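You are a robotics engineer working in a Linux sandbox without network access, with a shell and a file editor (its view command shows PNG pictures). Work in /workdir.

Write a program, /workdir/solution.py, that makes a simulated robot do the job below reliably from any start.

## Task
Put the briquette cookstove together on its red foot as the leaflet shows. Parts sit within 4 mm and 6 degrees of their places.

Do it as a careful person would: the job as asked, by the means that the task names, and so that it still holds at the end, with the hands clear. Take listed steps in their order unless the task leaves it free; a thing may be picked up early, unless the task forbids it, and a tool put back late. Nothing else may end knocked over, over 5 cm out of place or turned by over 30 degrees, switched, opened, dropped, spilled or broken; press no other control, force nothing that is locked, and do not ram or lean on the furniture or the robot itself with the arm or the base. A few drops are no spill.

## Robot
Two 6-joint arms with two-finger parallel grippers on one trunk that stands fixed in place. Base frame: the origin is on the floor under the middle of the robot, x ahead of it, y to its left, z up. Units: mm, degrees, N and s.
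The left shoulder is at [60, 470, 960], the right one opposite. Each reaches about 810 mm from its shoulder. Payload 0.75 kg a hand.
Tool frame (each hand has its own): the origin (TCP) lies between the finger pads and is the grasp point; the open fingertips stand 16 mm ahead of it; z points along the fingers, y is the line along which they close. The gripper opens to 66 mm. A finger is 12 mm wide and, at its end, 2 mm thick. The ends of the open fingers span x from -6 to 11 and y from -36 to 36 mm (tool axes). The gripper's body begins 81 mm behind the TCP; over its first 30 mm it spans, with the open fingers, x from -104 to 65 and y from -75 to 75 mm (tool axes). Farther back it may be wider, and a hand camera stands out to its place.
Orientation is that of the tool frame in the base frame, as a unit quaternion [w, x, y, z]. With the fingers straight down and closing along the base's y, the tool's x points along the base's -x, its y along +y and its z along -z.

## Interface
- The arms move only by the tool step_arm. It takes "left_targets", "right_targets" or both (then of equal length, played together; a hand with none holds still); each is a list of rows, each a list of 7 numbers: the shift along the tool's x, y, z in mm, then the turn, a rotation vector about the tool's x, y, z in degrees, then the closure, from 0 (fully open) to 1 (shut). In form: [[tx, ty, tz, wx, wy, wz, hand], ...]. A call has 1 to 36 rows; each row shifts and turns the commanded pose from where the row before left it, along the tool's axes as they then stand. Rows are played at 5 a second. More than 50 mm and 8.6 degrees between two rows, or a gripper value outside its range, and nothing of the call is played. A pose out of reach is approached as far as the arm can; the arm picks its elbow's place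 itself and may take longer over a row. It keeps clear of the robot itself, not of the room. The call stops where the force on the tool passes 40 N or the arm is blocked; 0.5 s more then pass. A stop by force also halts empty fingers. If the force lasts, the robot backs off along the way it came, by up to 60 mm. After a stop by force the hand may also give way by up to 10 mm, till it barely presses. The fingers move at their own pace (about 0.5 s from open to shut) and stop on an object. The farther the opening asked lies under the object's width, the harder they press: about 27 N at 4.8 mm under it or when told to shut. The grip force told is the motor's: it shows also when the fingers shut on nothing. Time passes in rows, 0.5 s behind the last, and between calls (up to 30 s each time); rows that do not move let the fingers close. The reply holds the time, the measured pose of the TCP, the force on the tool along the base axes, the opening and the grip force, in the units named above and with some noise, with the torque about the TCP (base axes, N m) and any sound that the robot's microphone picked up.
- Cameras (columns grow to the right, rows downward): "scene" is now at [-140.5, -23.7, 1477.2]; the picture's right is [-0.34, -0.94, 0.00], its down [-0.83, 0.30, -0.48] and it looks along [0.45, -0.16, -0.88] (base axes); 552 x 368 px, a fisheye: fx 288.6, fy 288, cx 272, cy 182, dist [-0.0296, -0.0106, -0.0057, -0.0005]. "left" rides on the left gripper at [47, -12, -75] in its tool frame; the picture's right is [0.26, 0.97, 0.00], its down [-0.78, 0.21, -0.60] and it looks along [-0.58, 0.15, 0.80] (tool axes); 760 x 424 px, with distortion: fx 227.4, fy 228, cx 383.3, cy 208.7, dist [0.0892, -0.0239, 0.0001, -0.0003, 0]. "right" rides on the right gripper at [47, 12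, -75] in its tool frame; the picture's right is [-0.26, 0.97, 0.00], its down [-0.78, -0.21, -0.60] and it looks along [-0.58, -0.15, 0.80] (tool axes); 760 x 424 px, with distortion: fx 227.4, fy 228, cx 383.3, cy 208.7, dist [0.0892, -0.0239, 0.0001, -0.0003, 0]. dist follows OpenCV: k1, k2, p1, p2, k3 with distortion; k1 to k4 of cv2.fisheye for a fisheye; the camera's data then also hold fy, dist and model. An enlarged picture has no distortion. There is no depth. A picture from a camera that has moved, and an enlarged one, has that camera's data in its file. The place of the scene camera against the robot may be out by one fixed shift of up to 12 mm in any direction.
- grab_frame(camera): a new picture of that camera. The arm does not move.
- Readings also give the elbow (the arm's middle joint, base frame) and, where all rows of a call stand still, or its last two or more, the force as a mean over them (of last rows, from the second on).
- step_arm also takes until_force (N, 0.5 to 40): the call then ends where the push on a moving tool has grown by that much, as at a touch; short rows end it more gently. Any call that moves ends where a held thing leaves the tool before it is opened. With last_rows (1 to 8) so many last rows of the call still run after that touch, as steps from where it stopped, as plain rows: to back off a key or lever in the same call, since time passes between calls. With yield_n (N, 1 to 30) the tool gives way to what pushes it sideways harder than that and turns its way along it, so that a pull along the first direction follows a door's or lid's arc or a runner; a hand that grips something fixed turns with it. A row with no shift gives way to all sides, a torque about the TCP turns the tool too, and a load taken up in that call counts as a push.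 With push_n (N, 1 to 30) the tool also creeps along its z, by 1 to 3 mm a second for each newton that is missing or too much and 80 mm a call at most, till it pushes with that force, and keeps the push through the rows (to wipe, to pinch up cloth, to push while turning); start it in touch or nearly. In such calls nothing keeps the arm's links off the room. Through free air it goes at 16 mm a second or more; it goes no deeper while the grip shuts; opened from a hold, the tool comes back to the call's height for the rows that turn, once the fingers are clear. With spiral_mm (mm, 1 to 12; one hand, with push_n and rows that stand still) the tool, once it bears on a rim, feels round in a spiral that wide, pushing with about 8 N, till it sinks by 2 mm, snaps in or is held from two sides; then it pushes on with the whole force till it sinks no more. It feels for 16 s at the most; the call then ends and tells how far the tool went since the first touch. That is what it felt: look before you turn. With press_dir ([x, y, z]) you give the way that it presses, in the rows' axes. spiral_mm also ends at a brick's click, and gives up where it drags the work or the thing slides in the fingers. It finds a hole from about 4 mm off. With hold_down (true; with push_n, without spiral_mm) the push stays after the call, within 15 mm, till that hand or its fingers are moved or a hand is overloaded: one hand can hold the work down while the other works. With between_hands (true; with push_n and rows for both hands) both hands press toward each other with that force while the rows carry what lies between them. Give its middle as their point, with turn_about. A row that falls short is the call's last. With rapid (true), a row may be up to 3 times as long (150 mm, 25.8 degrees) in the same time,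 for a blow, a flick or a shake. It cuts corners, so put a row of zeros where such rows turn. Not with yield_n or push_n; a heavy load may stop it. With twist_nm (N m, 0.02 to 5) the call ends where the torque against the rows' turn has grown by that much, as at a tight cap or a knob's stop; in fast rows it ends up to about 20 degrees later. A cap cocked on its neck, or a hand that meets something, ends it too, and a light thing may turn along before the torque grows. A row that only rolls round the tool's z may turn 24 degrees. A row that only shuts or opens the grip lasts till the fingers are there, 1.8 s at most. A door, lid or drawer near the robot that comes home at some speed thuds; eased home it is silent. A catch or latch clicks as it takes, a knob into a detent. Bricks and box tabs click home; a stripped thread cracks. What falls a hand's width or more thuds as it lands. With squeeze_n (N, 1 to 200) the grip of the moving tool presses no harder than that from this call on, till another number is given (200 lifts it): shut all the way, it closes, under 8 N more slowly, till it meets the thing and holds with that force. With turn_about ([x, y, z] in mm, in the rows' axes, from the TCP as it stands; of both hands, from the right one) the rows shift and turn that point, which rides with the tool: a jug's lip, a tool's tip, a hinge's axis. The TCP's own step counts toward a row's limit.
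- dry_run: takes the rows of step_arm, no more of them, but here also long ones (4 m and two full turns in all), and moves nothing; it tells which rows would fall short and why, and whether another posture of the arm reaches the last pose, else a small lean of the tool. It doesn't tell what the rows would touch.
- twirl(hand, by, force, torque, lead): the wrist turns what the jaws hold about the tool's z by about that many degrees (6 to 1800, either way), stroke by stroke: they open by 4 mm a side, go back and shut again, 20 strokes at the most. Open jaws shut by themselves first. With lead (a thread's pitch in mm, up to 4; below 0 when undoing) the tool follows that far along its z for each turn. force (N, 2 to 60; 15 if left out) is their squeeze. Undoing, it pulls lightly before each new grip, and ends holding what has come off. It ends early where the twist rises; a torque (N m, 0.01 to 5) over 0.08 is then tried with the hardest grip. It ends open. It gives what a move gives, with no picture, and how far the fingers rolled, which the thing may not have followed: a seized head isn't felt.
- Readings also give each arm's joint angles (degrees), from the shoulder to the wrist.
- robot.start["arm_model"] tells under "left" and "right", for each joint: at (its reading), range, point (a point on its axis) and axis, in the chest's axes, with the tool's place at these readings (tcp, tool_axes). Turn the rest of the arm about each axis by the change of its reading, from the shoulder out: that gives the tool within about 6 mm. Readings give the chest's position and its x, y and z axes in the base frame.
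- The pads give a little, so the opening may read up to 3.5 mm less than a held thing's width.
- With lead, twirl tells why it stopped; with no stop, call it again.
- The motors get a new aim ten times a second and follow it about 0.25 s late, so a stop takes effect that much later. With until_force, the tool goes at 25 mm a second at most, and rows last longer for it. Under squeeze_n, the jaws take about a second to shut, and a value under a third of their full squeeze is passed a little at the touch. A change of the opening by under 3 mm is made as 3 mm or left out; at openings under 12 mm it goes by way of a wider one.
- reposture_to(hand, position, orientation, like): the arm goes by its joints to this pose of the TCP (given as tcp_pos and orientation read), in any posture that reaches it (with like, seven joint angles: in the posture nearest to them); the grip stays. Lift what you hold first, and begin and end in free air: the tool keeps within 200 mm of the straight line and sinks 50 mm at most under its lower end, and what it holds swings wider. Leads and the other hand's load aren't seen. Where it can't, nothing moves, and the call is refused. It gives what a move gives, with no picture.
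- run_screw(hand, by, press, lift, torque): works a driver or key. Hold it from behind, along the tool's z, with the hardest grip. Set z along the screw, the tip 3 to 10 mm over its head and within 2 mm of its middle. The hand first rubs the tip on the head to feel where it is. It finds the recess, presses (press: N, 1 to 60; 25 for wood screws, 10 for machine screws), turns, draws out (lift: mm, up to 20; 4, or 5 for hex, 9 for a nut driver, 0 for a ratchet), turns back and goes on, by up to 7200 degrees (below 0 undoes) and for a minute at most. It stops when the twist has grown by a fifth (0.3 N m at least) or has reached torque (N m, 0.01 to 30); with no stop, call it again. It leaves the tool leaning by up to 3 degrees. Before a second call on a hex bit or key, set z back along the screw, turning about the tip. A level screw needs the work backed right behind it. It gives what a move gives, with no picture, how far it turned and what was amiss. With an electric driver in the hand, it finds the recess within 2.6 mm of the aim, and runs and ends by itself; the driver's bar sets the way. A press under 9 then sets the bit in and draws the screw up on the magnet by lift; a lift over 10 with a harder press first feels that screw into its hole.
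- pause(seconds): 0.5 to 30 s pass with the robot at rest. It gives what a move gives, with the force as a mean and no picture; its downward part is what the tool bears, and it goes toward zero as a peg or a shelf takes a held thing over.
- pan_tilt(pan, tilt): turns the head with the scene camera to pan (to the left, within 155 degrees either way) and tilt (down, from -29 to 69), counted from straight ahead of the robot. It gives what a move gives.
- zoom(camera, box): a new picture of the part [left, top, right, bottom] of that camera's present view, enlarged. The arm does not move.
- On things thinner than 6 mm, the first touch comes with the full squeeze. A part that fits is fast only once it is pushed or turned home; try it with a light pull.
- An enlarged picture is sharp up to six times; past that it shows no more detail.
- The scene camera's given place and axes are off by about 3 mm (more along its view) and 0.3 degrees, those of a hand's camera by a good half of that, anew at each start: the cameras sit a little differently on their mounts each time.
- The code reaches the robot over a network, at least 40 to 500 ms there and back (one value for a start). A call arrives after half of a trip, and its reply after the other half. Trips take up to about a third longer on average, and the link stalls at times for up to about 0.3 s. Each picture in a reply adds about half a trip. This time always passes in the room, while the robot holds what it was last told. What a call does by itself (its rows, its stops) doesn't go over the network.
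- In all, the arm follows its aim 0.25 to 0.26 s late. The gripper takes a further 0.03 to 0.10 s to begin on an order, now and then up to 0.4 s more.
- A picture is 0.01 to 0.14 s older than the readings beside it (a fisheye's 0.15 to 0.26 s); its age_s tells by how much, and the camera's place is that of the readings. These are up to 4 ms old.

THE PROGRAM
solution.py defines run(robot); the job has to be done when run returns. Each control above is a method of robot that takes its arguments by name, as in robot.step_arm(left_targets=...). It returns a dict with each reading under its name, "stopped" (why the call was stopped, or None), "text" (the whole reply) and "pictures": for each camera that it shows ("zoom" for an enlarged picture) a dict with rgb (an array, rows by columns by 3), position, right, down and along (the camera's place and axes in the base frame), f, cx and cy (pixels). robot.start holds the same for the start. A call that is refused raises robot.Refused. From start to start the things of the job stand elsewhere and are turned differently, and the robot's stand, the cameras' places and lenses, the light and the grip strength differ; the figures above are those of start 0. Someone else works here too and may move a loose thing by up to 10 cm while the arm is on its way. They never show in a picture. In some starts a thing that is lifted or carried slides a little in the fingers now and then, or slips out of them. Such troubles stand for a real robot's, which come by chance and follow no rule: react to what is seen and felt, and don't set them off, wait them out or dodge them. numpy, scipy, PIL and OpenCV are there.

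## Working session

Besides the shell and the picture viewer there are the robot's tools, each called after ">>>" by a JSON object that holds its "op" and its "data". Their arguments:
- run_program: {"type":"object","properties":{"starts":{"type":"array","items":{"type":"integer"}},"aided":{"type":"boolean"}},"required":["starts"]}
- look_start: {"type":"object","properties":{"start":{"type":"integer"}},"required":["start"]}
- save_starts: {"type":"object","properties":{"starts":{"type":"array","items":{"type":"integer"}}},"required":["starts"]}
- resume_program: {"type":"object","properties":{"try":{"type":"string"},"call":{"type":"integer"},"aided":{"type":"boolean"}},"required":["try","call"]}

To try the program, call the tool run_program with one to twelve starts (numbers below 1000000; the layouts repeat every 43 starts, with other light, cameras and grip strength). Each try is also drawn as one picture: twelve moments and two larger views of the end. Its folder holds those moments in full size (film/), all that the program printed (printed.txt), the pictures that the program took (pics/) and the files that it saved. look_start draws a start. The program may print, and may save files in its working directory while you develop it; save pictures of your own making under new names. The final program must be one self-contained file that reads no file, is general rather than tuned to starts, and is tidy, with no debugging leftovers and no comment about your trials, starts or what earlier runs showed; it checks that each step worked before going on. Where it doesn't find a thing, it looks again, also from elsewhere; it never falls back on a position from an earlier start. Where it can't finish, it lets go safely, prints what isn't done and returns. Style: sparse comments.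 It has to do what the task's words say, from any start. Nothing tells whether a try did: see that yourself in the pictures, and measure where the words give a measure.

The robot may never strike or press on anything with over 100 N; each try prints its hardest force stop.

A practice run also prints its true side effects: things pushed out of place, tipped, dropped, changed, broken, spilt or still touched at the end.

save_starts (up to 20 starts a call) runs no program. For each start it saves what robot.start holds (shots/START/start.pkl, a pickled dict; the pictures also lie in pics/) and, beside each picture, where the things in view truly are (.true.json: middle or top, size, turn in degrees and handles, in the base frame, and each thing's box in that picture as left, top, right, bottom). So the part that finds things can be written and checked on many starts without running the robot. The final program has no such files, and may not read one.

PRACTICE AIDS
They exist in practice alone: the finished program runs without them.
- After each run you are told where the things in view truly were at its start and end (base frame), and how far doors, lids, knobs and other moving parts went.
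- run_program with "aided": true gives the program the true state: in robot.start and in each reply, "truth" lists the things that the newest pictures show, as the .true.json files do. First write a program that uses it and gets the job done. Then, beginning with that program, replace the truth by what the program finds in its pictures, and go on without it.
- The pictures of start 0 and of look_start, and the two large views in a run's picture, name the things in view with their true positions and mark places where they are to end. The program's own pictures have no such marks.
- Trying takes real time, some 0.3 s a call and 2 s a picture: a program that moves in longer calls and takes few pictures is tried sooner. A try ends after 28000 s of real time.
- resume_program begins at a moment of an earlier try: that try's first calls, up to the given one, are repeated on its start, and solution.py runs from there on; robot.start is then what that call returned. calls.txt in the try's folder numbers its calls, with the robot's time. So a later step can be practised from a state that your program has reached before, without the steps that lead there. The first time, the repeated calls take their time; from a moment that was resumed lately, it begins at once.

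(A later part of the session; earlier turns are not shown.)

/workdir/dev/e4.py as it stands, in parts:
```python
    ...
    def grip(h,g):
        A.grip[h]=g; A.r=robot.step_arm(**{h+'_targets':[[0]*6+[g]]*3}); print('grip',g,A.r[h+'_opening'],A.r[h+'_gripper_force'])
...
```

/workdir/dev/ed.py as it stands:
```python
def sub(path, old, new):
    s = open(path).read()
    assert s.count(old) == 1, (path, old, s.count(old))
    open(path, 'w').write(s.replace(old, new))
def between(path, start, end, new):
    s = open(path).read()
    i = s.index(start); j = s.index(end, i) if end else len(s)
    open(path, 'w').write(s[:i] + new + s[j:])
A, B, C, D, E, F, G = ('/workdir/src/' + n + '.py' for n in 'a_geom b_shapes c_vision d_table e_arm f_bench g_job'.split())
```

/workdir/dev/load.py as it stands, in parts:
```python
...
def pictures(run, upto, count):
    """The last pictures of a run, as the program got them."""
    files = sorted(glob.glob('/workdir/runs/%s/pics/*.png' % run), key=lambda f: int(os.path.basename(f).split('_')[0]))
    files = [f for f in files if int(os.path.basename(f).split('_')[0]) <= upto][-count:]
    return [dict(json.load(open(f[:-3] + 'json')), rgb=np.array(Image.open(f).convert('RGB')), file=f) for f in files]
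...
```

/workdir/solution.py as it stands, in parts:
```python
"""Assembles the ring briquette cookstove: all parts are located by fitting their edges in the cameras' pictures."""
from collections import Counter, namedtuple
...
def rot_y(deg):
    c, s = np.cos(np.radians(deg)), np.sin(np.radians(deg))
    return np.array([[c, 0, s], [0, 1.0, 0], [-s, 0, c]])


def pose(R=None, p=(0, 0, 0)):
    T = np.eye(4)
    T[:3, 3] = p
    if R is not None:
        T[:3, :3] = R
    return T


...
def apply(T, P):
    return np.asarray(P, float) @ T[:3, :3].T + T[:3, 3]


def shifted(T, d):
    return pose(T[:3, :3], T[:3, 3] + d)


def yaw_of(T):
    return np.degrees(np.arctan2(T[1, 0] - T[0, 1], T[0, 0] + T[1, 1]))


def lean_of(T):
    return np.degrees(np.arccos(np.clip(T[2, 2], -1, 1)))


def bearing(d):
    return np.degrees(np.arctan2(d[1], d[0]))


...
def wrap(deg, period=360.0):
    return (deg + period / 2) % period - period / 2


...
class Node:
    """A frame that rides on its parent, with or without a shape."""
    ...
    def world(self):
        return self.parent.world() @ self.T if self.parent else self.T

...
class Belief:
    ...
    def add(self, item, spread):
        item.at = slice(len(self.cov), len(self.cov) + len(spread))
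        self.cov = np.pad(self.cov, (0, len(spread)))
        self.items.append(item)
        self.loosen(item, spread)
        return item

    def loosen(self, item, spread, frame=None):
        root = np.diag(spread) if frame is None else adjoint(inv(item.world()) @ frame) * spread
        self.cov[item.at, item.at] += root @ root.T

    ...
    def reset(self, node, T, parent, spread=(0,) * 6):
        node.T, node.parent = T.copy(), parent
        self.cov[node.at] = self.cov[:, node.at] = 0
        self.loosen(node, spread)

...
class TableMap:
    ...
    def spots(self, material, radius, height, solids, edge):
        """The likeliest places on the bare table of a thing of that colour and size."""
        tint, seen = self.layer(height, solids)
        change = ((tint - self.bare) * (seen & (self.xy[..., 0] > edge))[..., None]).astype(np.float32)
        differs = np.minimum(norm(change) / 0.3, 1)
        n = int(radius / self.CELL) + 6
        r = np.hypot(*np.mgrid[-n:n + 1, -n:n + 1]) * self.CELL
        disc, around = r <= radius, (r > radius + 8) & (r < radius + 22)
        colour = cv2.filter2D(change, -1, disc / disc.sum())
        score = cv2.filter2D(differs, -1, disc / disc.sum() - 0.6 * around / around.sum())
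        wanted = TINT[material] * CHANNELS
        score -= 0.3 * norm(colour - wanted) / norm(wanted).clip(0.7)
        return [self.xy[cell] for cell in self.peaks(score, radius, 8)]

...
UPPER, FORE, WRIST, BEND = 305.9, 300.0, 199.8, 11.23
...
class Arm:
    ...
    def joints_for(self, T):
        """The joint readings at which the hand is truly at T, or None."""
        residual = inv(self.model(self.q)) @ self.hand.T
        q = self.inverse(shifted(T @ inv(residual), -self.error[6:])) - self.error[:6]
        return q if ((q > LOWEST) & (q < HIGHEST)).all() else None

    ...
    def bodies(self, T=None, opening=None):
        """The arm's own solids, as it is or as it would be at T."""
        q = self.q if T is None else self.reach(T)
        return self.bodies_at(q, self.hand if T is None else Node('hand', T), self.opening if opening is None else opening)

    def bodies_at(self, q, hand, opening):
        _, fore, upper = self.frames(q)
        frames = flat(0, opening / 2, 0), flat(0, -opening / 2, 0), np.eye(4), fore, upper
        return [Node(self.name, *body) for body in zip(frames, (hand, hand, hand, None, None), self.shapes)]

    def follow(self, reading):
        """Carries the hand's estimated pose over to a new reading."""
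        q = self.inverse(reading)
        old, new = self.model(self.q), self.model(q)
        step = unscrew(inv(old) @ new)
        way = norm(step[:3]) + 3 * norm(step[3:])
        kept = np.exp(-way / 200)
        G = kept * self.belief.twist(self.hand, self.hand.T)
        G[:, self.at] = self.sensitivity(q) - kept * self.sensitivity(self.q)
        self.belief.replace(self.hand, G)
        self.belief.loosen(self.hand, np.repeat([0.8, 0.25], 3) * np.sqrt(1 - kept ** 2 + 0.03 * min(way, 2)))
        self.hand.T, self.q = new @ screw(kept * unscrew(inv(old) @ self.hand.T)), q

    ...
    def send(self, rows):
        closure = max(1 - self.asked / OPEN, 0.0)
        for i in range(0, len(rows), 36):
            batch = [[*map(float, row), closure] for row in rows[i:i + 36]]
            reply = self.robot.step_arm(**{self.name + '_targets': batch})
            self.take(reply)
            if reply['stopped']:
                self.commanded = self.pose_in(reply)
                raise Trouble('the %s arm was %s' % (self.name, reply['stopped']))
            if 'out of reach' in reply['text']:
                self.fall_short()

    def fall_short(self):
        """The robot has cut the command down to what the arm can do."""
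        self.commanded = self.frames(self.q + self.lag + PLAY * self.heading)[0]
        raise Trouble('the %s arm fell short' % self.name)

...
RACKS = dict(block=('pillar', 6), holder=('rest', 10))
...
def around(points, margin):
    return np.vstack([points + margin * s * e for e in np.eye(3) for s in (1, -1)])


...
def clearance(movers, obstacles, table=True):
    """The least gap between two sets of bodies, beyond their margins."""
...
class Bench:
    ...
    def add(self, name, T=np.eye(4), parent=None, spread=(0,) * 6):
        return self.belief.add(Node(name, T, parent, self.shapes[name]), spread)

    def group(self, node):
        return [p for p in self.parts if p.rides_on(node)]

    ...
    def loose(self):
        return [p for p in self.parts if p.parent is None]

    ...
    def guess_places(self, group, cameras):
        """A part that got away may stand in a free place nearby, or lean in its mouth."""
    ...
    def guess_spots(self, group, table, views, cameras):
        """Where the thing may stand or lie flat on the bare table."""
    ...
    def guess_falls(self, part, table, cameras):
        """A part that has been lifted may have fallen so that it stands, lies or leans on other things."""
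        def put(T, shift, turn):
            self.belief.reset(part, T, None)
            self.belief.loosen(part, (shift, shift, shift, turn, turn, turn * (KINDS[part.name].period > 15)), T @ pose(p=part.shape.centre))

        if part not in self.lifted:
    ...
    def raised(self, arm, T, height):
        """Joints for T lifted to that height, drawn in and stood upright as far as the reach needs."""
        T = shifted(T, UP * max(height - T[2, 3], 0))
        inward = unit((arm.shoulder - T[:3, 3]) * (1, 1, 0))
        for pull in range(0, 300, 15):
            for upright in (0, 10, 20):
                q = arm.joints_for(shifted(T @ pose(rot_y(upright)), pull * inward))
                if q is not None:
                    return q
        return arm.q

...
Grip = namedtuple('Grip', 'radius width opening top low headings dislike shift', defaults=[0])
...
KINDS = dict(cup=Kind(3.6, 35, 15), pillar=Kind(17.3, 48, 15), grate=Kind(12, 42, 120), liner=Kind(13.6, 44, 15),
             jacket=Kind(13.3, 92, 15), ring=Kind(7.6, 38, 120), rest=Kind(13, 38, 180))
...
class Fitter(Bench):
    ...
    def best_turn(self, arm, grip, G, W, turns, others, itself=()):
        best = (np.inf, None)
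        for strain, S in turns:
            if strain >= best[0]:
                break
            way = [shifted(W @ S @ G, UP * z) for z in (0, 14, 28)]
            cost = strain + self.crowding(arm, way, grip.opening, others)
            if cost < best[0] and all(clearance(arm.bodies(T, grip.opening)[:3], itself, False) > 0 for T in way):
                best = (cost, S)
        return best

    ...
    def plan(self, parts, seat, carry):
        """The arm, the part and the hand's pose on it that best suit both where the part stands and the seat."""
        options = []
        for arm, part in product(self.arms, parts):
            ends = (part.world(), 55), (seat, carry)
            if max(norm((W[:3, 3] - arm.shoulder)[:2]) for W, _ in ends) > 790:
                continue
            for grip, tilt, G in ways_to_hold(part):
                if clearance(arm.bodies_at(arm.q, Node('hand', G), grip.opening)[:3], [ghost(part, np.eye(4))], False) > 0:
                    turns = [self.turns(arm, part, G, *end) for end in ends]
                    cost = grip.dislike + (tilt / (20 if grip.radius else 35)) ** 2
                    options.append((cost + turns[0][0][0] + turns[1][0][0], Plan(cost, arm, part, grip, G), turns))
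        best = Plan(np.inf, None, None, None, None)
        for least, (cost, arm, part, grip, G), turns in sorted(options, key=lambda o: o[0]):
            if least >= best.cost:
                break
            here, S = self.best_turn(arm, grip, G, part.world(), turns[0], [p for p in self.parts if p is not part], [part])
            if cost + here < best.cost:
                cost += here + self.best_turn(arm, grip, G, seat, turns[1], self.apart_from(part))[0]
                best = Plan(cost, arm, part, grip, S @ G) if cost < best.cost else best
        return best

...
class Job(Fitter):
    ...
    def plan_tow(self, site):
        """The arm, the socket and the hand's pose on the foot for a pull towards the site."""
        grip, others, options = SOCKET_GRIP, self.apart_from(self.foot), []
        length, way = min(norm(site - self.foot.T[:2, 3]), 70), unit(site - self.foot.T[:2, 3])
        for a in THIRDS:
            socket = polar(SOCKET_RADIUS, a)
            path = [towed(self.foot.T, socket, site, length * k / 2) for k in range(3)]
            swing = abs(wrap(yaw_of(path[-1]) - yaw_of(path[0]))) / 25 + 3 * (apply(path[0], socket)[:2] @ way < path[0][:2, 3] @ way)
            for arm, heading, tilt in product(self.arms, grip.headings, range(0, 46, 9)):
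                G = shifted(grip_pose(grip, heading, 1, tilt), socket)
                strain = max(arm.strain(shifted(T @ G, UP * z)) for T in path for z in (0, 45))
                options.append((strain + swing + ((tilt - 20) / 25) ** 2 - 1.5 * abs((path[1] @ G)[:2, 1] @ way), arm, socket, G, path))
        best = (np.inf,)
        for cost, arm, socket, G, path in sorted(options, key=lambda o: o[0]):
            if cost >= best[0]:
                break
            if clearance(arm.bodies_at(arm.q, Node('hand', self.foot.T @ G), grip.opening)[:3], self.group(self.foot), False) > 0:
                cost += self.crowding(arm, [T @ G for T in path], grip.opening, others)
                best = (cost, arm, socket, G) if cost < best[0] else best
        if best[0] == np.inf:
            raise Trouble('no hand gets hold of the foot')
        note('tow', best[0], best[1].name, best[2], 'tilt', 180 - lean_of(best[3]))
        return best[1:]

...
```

View /workdir/runs/035_start104/film.png

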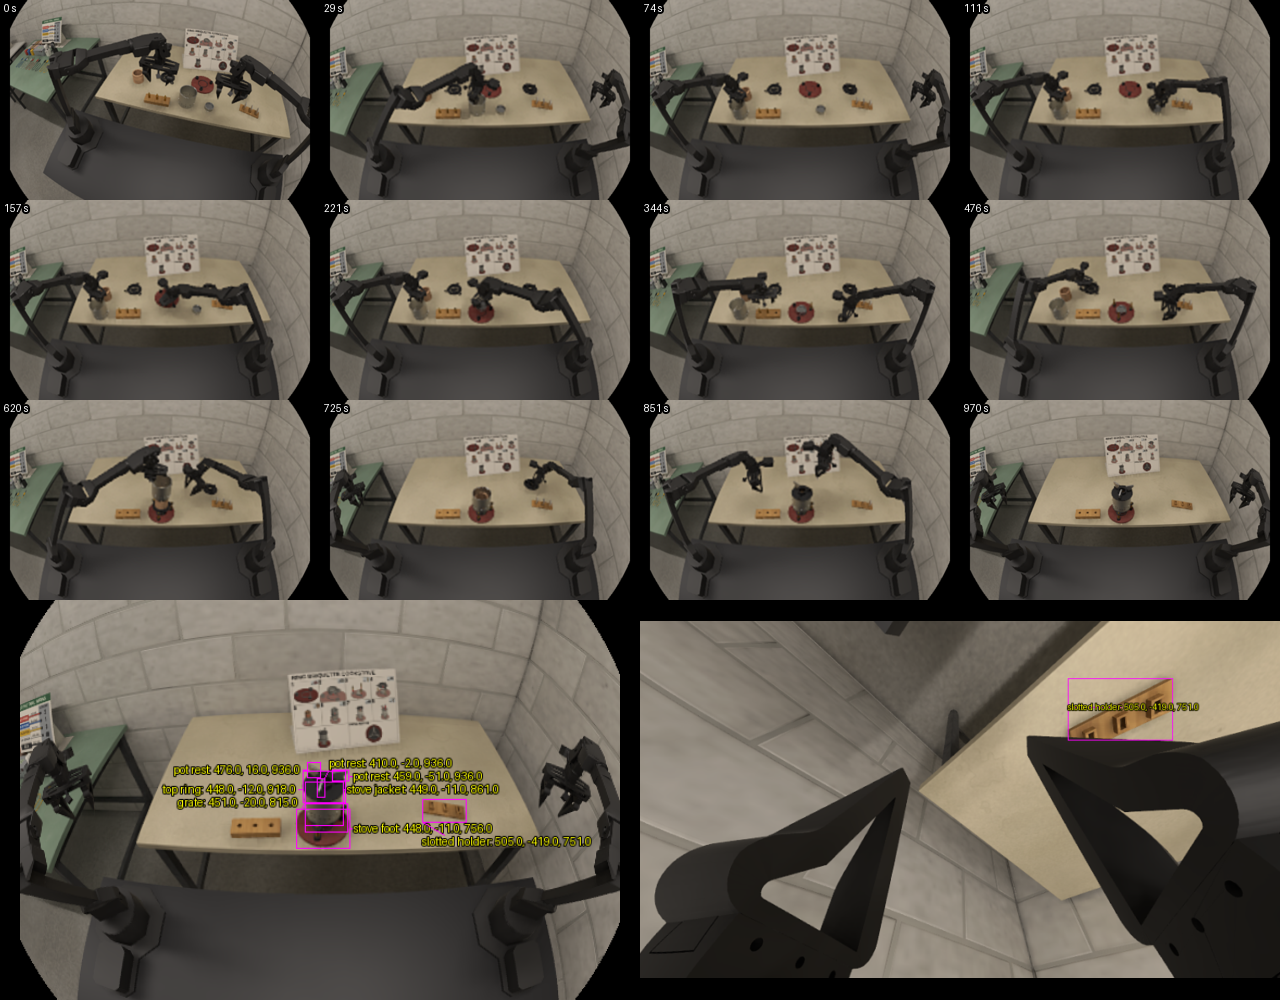

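View /workdir/start0/pics/000_scene.png

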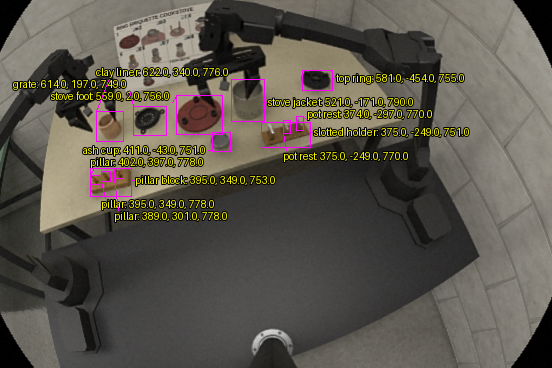

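```bash
cd /workdir && ls runs/035_start104/pics | head -12; ls runs/035_start104/film; python - <<'EOF'
import glob, numpy as np, cv2
from PIL import Image
ims=[]
for s in (104, 95, 97, 101, 103, 99):
    fs=sorted(glob.glob('/workdir/runs/035_start%d/pics/*zoom*.png'%s))
    if not fs: print('none', s); continue
    ims.append(np.array(Image.open(fs[1]).convert('RGB')))
print([i.shape for i in ims])
ims=[cv2.resize(i,(500,500)) for i in ims]
Image.fromarray(np.vstack([np.hstack(ims[:3]),np.hstack(ims[3:6])])).save('/workdir/pics/a.png')
EOF
```

```text
000_left.json
000_left.png
000_right.json
000_right.png
000_scene.json
000_scene.png
007_scene.json
007_scene.png
008_scene.json
008_scene.png
009_zoom.json
009_zoom.png
00_0s.png
01_29s.png
02_74s.png
03_111s.png
04_157s.png
05_221s.png
06_344s.png
07_476s.png
08_620s.png
09_725s.png
10_851s.png
11_970s.png
[(552, 552, 3), (552, 552, 3), (552, 552, 3), (552, 552, 3), (552, 552, 3), (552, 552, 3)]
```

View /workdir/pics/a.png

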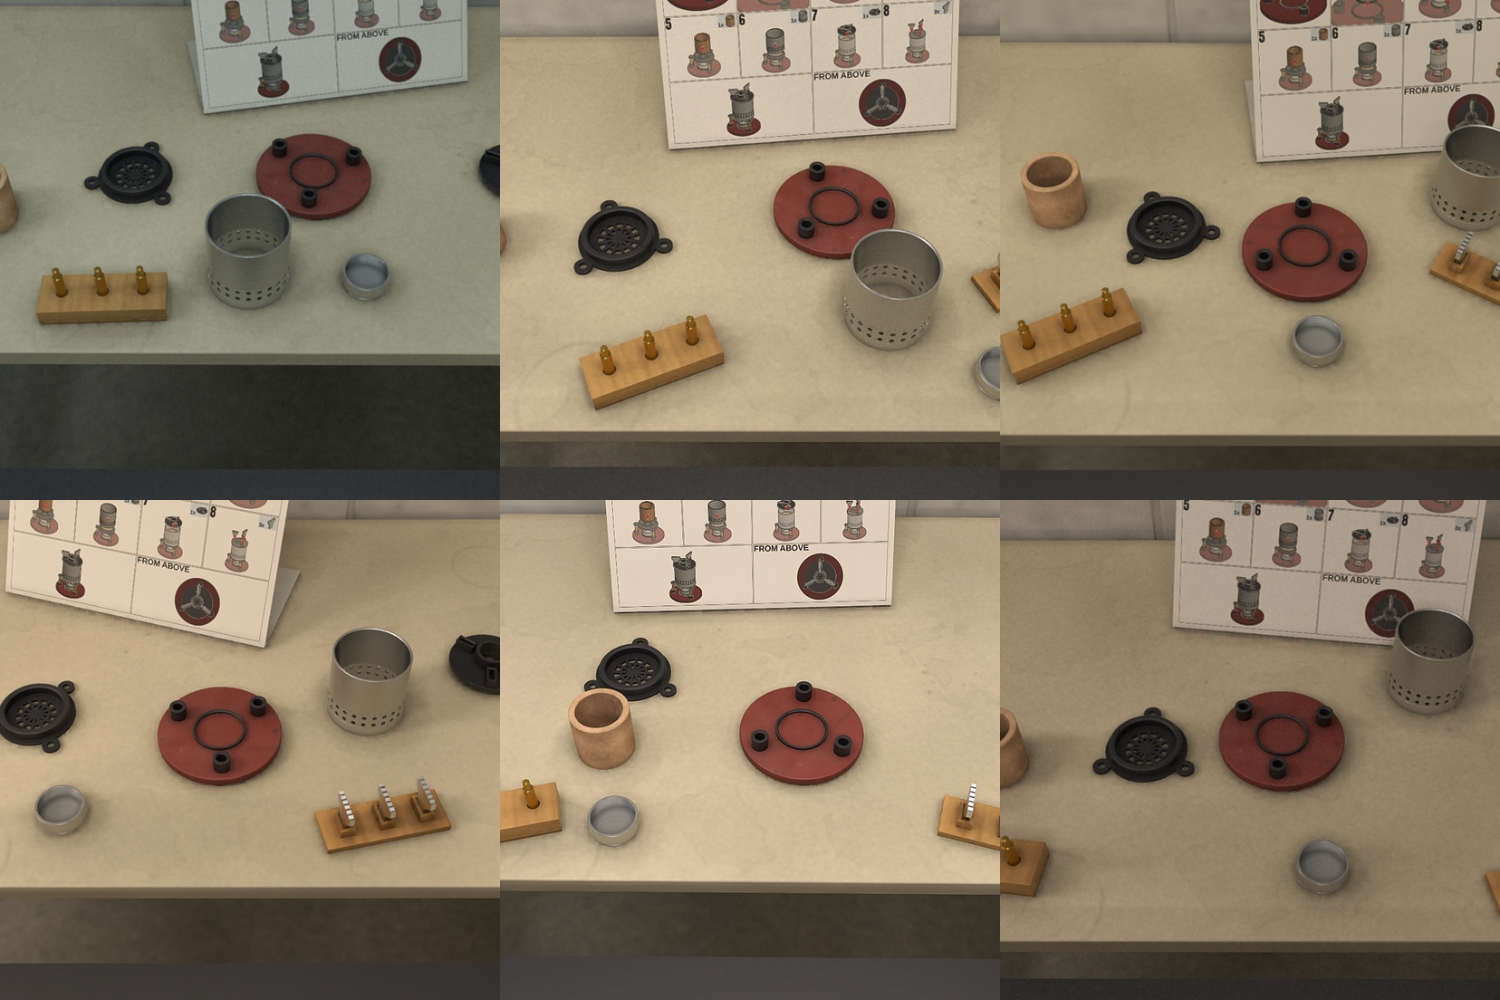

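```bash
cd /workdir && cat > /tmp/e.py <<'EOF'
exec(open('/workdir/dev/ed.py').read())
sub(E, '''            reply = self.robot.step_arm(**{self.name + '_targets': batch})
''', '''            try:
                reply = self.robot.step_arm(**{self.name + '_targets': batch})
            except self.robot.Refused:
                self.fall_short()
''')
sub(D, "disc, around = r <= radius,", "disc, rim = r <= radius,")
sub(D, "0.6 * around / around.sum()", "0.6 * rim / rim.sum()")
sub(F, '''            for upright in (0, 10, 20):
                q = arm.joints_for(shifted(T @ pose(rot_y(upright)), pull * inward))''', '''            for tilt in (0, 10, 20):
                q = arm.joints_for(shifted(T @ pose(rot_y(tilt)), pull * inward))''')
EOF
python /tmp/e.py
cat > mk.sh <<'EOF'
#!/bin/bash
cd /workdir
if [ "$1" = final ]; then cat src/[a-y]_*.py | grep -vE '^\s*note\(' > solution.py
else cat src/[a-y]_*.py dev/hook.py $@ > solution.py; fi
python -c "import ast;ast.parse(open('/workdir/solution.py').read())"
EOF
./mk.sh final; grep -n "note(\|traceback" solution.py; awk 'length>130 {print FILENAME": "FNR": "length}' src/*.py | wc -l; awk 'length>130 && !/^ *note\(/ {print FILENAME":"FNR": "$0}' src/*.py
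cat > dev/unused.py <<'EOF'
import ast, re, collections, builtins
src = open('/workdir/solution.py').read(); tree = ast.parse(src)
loads = collections.Counter(n.id for n in ast.walk(tree) if isinstance(n, ast.Name) and isinstance(n.ctx, ast.Load))
aloads = collections.Counter(n.attr for n in ast.walk(tree) if isinstance(n, ast.Attribute) and isinstance(n.ctx, ast.Load))
top = set()
for n in tree.body:
    if isinstance(n, (ast.FunctionDef, ast.ClassDef)): top.add(n.name)
    elif isinstance(n, ast.Assign): top |= {x.id for t in n.targets for x in ast.walk(t) if isinstance(x, ast.Name)}
    elif isinstance(n, (ast.Import, ast.ImportFrom)): top |= {a.asname or a.name for a in n.names}
print('unused top', [t for t in top if not loads[t]])
for c in [n for n in tree.body if isinstance(n, ast.ClassDef)]:
    print(c.name, 'unused methods', [f.name for f in c.body if isinstance(f, ast.FunctionDef) and not aloads[f.name] and f.name != '__init__'])
print('unused attrs', {n.attr for n in ast.walk(tree) if isinstance(n, ast.Attribute) and isinstance(n.ctx, ast.Store) and not aloads[n.attr]})
funcs = [n for n in tree.body if isinstance(n, ast.FunctionDef)] + [f for c in tree.body if isinstance(c, ast.ClassDef) for f in c.body if isinstance(f, ast.FunctionDef)]
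for f in funcs:
    st = {n.id for n in ast.walk(f) if isinstance(n, ast.Name) and isinstance(n.ctx, ast.Store)} | {n.arg for n in ast.walk(f) if isinstance(n, ast.arg)} | {n.name for n in ast.walk(f) if isinstance(n, (ast.FunctionDef, ast.ExceptHandler)) and n is not f and n.name}
    ld = {n.id for n in ast.walk(f) if isinstance(n, ast.Name) and isinstance(n.ctx, ast.Load)}
    if st - ld - {'_', 'self'}: print(f.name, 'unused', st - ld - {'_', 'self'})
    if st & top: print(f.name, 'shadows', st & top)
    if ld - st - top - set(dir(builtins)): print(f.name, 'UNDEFINED', ld - st - top - set(dir(builtins)))
EOF
python dev/unused.py
```

```text
11
src/c_vision.py:107:             self.blurs[blur] = [cv2.GaussianBlur(image, (0, 0), 0.7 * blur) for image in (self.tint, np.dstack([ways.real, ways.imag]))]
src/e_arm.py:73:         return np.array([bearing(d), upper - BEND, fore - upper + BEND, bearing(M[:, 2]), lean_of(M), bearing((-M[2, 0], M[2, 1]))])
src/e_arm.py:94:         over = np.maximum([(52 - q[2]) / 14, (38 - q[4]) / 12, (abs(q[3]) - 50) / 40, (abs(q[5]) - 110) / 30, (q[2] - 150) / 10], 0)
src/f_bench.py:279:             guesses = self.guess_places(group, cameras), self.guess_spots(group, table, views, cameras), self.guess_falls(thing, table, cameras)
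src/f_bench.py:342:             self.belief.loosen(part, (shift, shift, shift, turn, turn, turn * (KINDS[part.name].period > 15)), T @ pose(p=part.shape.centre))
src/g_job.py:18:     pillar=[Grip(0, 12, 32, 10, 2.2, (0, 180), 0), Grip(0, 12, 21, 10, 2.2, (0, 180), 2), Grip(0, 12, 24, 10, 2.2, (0, 180), 3, 14),
src/g_job.py:120:         if clearance(arm.bodies_at(arm.q, Node('hand', part.world() @ G), grip.opening)[:3], [p for p in self.parts if p is not part]) < -3:
src/g_job.py:375:         return [p for p in self.loose() if p is not self.foot and clearance(self.group(p), sweep, False) < (12 if p.name in RACKS else 22)]
src/g_job.py:400:             swing = abs(wrap(yaw_of(path[-1]) - yaw_of(path[0]))) / 25 + 3 * (apply(path[0], socket)[:2] @ way < path[0][:2, 3] @ way)
src/g_job.py:404:                 options.append((strain + swing + ((tilt - 20) / 25) ** 2 - 1.5 * abs((path[1] @ G)[:2, 1] @ way), arm, socket, G, path))
unused top ['run']
Shape unused methods []
Node unused methods []
Belief unused methods []
View unused methods []
Trace unused methods []
Fit unused methods []
TableMap unused methods []
Trouble unused methods []
Unseen unused methods []
Arm unused methods []
Bench unused methods []
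Fitter unused methods []
Job unused methods []
unused attrs set()
```

```bash
cd /workdir && cat > /tmp/e.py <<'EOF'
exec(open('/workdir/dev/ed.py').read())
sub(C, '''            self.blurs[blur] = [cv2.GaussianBlur(image, (0, 0), 0.7 * blur) for image in (self.tint, np.dstack([ways.real, ways.imag]))]
''', '''            images = self.tint, np.dstack([ways.real, ways.imag])
            self.blurs[blur] = [cv2.GaussianBlur(image, (0, 0), 0.7 * blur) for image in images]
''')
sub(E, '''        return np.array([bearing(d), upper - BEND, fore - upper + BEND, bearing(M[:, 2]), lean_of(M), bearing((-M[2, 0], M[2, 1]))])
''', '''        wrist = bearing(M[:, 2]), lean_of(M), bearing((-M[2, 0], M[2, 1]))
        return np.array([bearing(d), upper - BEND, fore - upper + BEND, *wrist])
''')
sub(E, '''        over = np.maximum([(52 - q[2]) / 14, (38 - q[4]) / 12, (abs(q[3]) - 50) / 40, (abs(q[5]) - 110) / 30, (q[2] - 150) / 10], 0)
        return (over ** 2).sum() + (q[5] / 200) ** 2
''', '''        over = (52 - q[2]) / 14, (q[2] - 150) / 10, (abs(q[3]) - 50) / 40, (38 - q[4]) / 12, (abs(q[5]) - 110) / 30
        return (np.maximum(over, 0) ** 2).sum() + (q[5] / 200) ** 2
''')
sub(E, '''    def follow(self, reading):''', '''    def gripper(self, T, opening):
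        return self.bodies_at(self.q, Node('hand', T), opening)[:3]

    def follow(self, reading):''')
sub(F, '''            guesses = self.guess_places(group, cameras), self.guess_spots(group, table, views, cameras), self.guess_falls(thing, table, cameras)
            for fit, handicap in chain(*guesses):
''', '''            for fit, handicap in chain(self.guess_places(group, cameras), self.guess_spots(group, table, views, cameras),
                                       self.guess_falls(thing, table, cameras)):
''')
sub(F, '''            self.belief.reset(part, T, None)
            self.belief.loosen(part, (shift, shift, shift, turn, turn, turn * (KINDS[part.name].period > 15)), T @ pose(p=part.shape.centre))
''', '''            spread = shift, shift, shift, turn, turn, turn * (KINDS[part.name].period > 15)
            self.belief.reset(part, T, None)
            self.belief.loosen(part, spread, T @ pose(p=part.shape.centre))
''')
sub(G, '''    pillar=[Grip(0, 12, 32, 10, 2.2, (0, 180), 0), Grip(0, 12, 21, 10, 2.2, (0, 180), 2), Grip(0, 12, 24, 10, 2.2, (0, 180), 3, 14),
            Grip(0, 12, 24, 10, 2.2, (0, 180), 3, -14)],
    rest=[Grip(0, 42, 58, 6, 2.2, (0, 180), 0), Grip(0, 42, 51, 6, 2.2, (0, 180), 2), Grip(0, 20.2, 29, 6, 2.2, [0], 3, -22),
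          Grip(0, 20.2, 29, 6, 2.2, [180], 3, 22)])
''', '''    pillar=[Grip(0, 12, 32, 10, 2.2, (0, 180), 0), Grip(0, 12, 21, 10, 2.2, (0, 180), 2),
            Grip(0, 12, 24, 10, 2.2, (0, 180), 3, 14), Grip(0, 12, 24, 10, 2.2, (0, 180), 3, -14)],
    rest=[Grip(0, 42, 58, 6, 2.2, (0, 180), 0), Grip(0, 42, 51, 6, 2.2, (0, 180), 2),
          Grip(0, 20.2, 29, 6, 2.2, [0], 3, -22), Grip(0, 20.2, 29, 6, 2.2, [180], 3, 22)])
''')
sub(G, "arm.bodies_at(arm.q, Node('hand', part.world() @ G), grip.opening)[:3]", "arm.gripper(part.world() @ G, grip.opening)")
sub(G, "arm.bodies_at(arm.q, Node('hand', G), grip.opening)[:3]", "arm.gripper(G, grip.opening)")
sub(G, "arm.bodies_at(arm.q, Node('hand', self.foot.T @ G), grip.opening)[:3]", "arm.gripper(self.foot.T @ G, grip.opening)")
sub(G, "arm.bodies(T, grip.opening)[:3]", "arm.gripper(T, grip.opening)")
sub(G, '''        return [p for p in self.loose() if p is not self.foot and clearance(self.group(p), sweep, False) < (12 if p.name in RACKS else 22)]
''', '''        return [p for p in self.loose()
                if p is not self.foot and clearance(self.group(p), sweep, False) < (12 if p.name in RACKS else 22)]
''')
sub(G, '''            swing = abs(wrap(yaw_of(path[-1]) - yaw_of(path[0]))) / 25 + 3 * (apply(path[0], socket)[:2] @ way < path[0][:2, 3] @ way)
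''', '''            swing, behind = abs(wrap(yaw_of(path[-1]) - yaw_of(path[0]))), (path[0][:2, :3] @ socket) @ way < 0
''')
sub(G, '''                options.append((strain + swing + ((tilt - 20) / 25) ** 2 - 1.5 * abs((path[1] @ G)[:2, 1] @ way), arm, socket, G, path))
''', '''                cost = strain + swing / 25 + 3 * behind + ((tilt - 20) / 25) ** 2 - 1.5 * abs((path[1] @ G)[:2, 1] @ way)
                options.append((cost, arm, socket, G, path))
''')
sub(A, '"""Assembles the ring briquette cookstove: all parts are located by fitting their edges in the cameras\' pictures."""',
 '''"""Assembles the ring briquette cookstove.

Parts are located by fitting their edges in the cameras' pictures, in one filter that also learns the arms' errors.
The foot is slid to where both arms reach it; then each part is lined up under two cameras, lowered in and checked.
"""''')
EOF
python /tmp/e.py; ./mk.sh final; python dev/unused.py | grep -v '\[\]$'; wc solution.py; grep -n "^ *#" solution.py | cut -c1-190
```

```text
unused top ['run']
unused attrs set()
 2067 12252 99839 solution.py
20:# ---------------------------------------------------------------- geometry
105:# ---------------------------------------------------------------- shapes of the parts
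108:# Brightness, red over green and green over blue of each material, as logarithms against the table's.
316:# ---------------------------------------------------------------- pictures and pose fitting
493:        # Beside the table, and in the shadow under a rim, the background may be as dark as the part.
705:# ---------------------------------------------------------------- finding things on the table
779:# ---------------------------------------------------------------- the arms
1017:# ---------------------------------------------------------------- the workbench: seeing and travelling
1019:# Of each thing: the radius and height of its blot when it is loose on the table, and the turn after which it looks the same.
1022:# In the leaflet's order: what each part rests on, and how far from its axis and how high.
1025:# The slender parts stand in a rack, at this height; out of it they lie flat.
1134:    # ------------------------------------------------------------ pictures
1224:    # ------------------------------------------------------------ the survey
1388:    # ------------------------------------------------------------ travelling
1477:# ---------------------------------------------------------------- handling the parts
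1479:# A grip: how far off the part's axis, the width gripped, the opening to come with, the heights that the pads span,
1480:# the headings worth trying, how much less it is liked than the part's best, and how far it is shifted along the heading.
1497:# Of each part: how far above its seat it meets the rim, how far above it is carried in, and the turn that leaves it the same.
1526:    # ------------------------------------------------------------ choosing grips
1578:    # ------------------------------------------------------------ taking hold and letting go
1656:    # ------------------------------------------------------------ putting a part on its seat
1748:    # ------------------------------------------------------------ putting a part aside
1811:# ---------------------------------------------------------------- the job
1833:    # ------------------------------------------------------------ the foot has to stand where both arms can work
1924:    # ------------------------------------------------------------ the steps of the leaflet
```

```bash
cd /workdir && ./mk.sh && cp -r src bak/src_036
```

```text
(no output)
```

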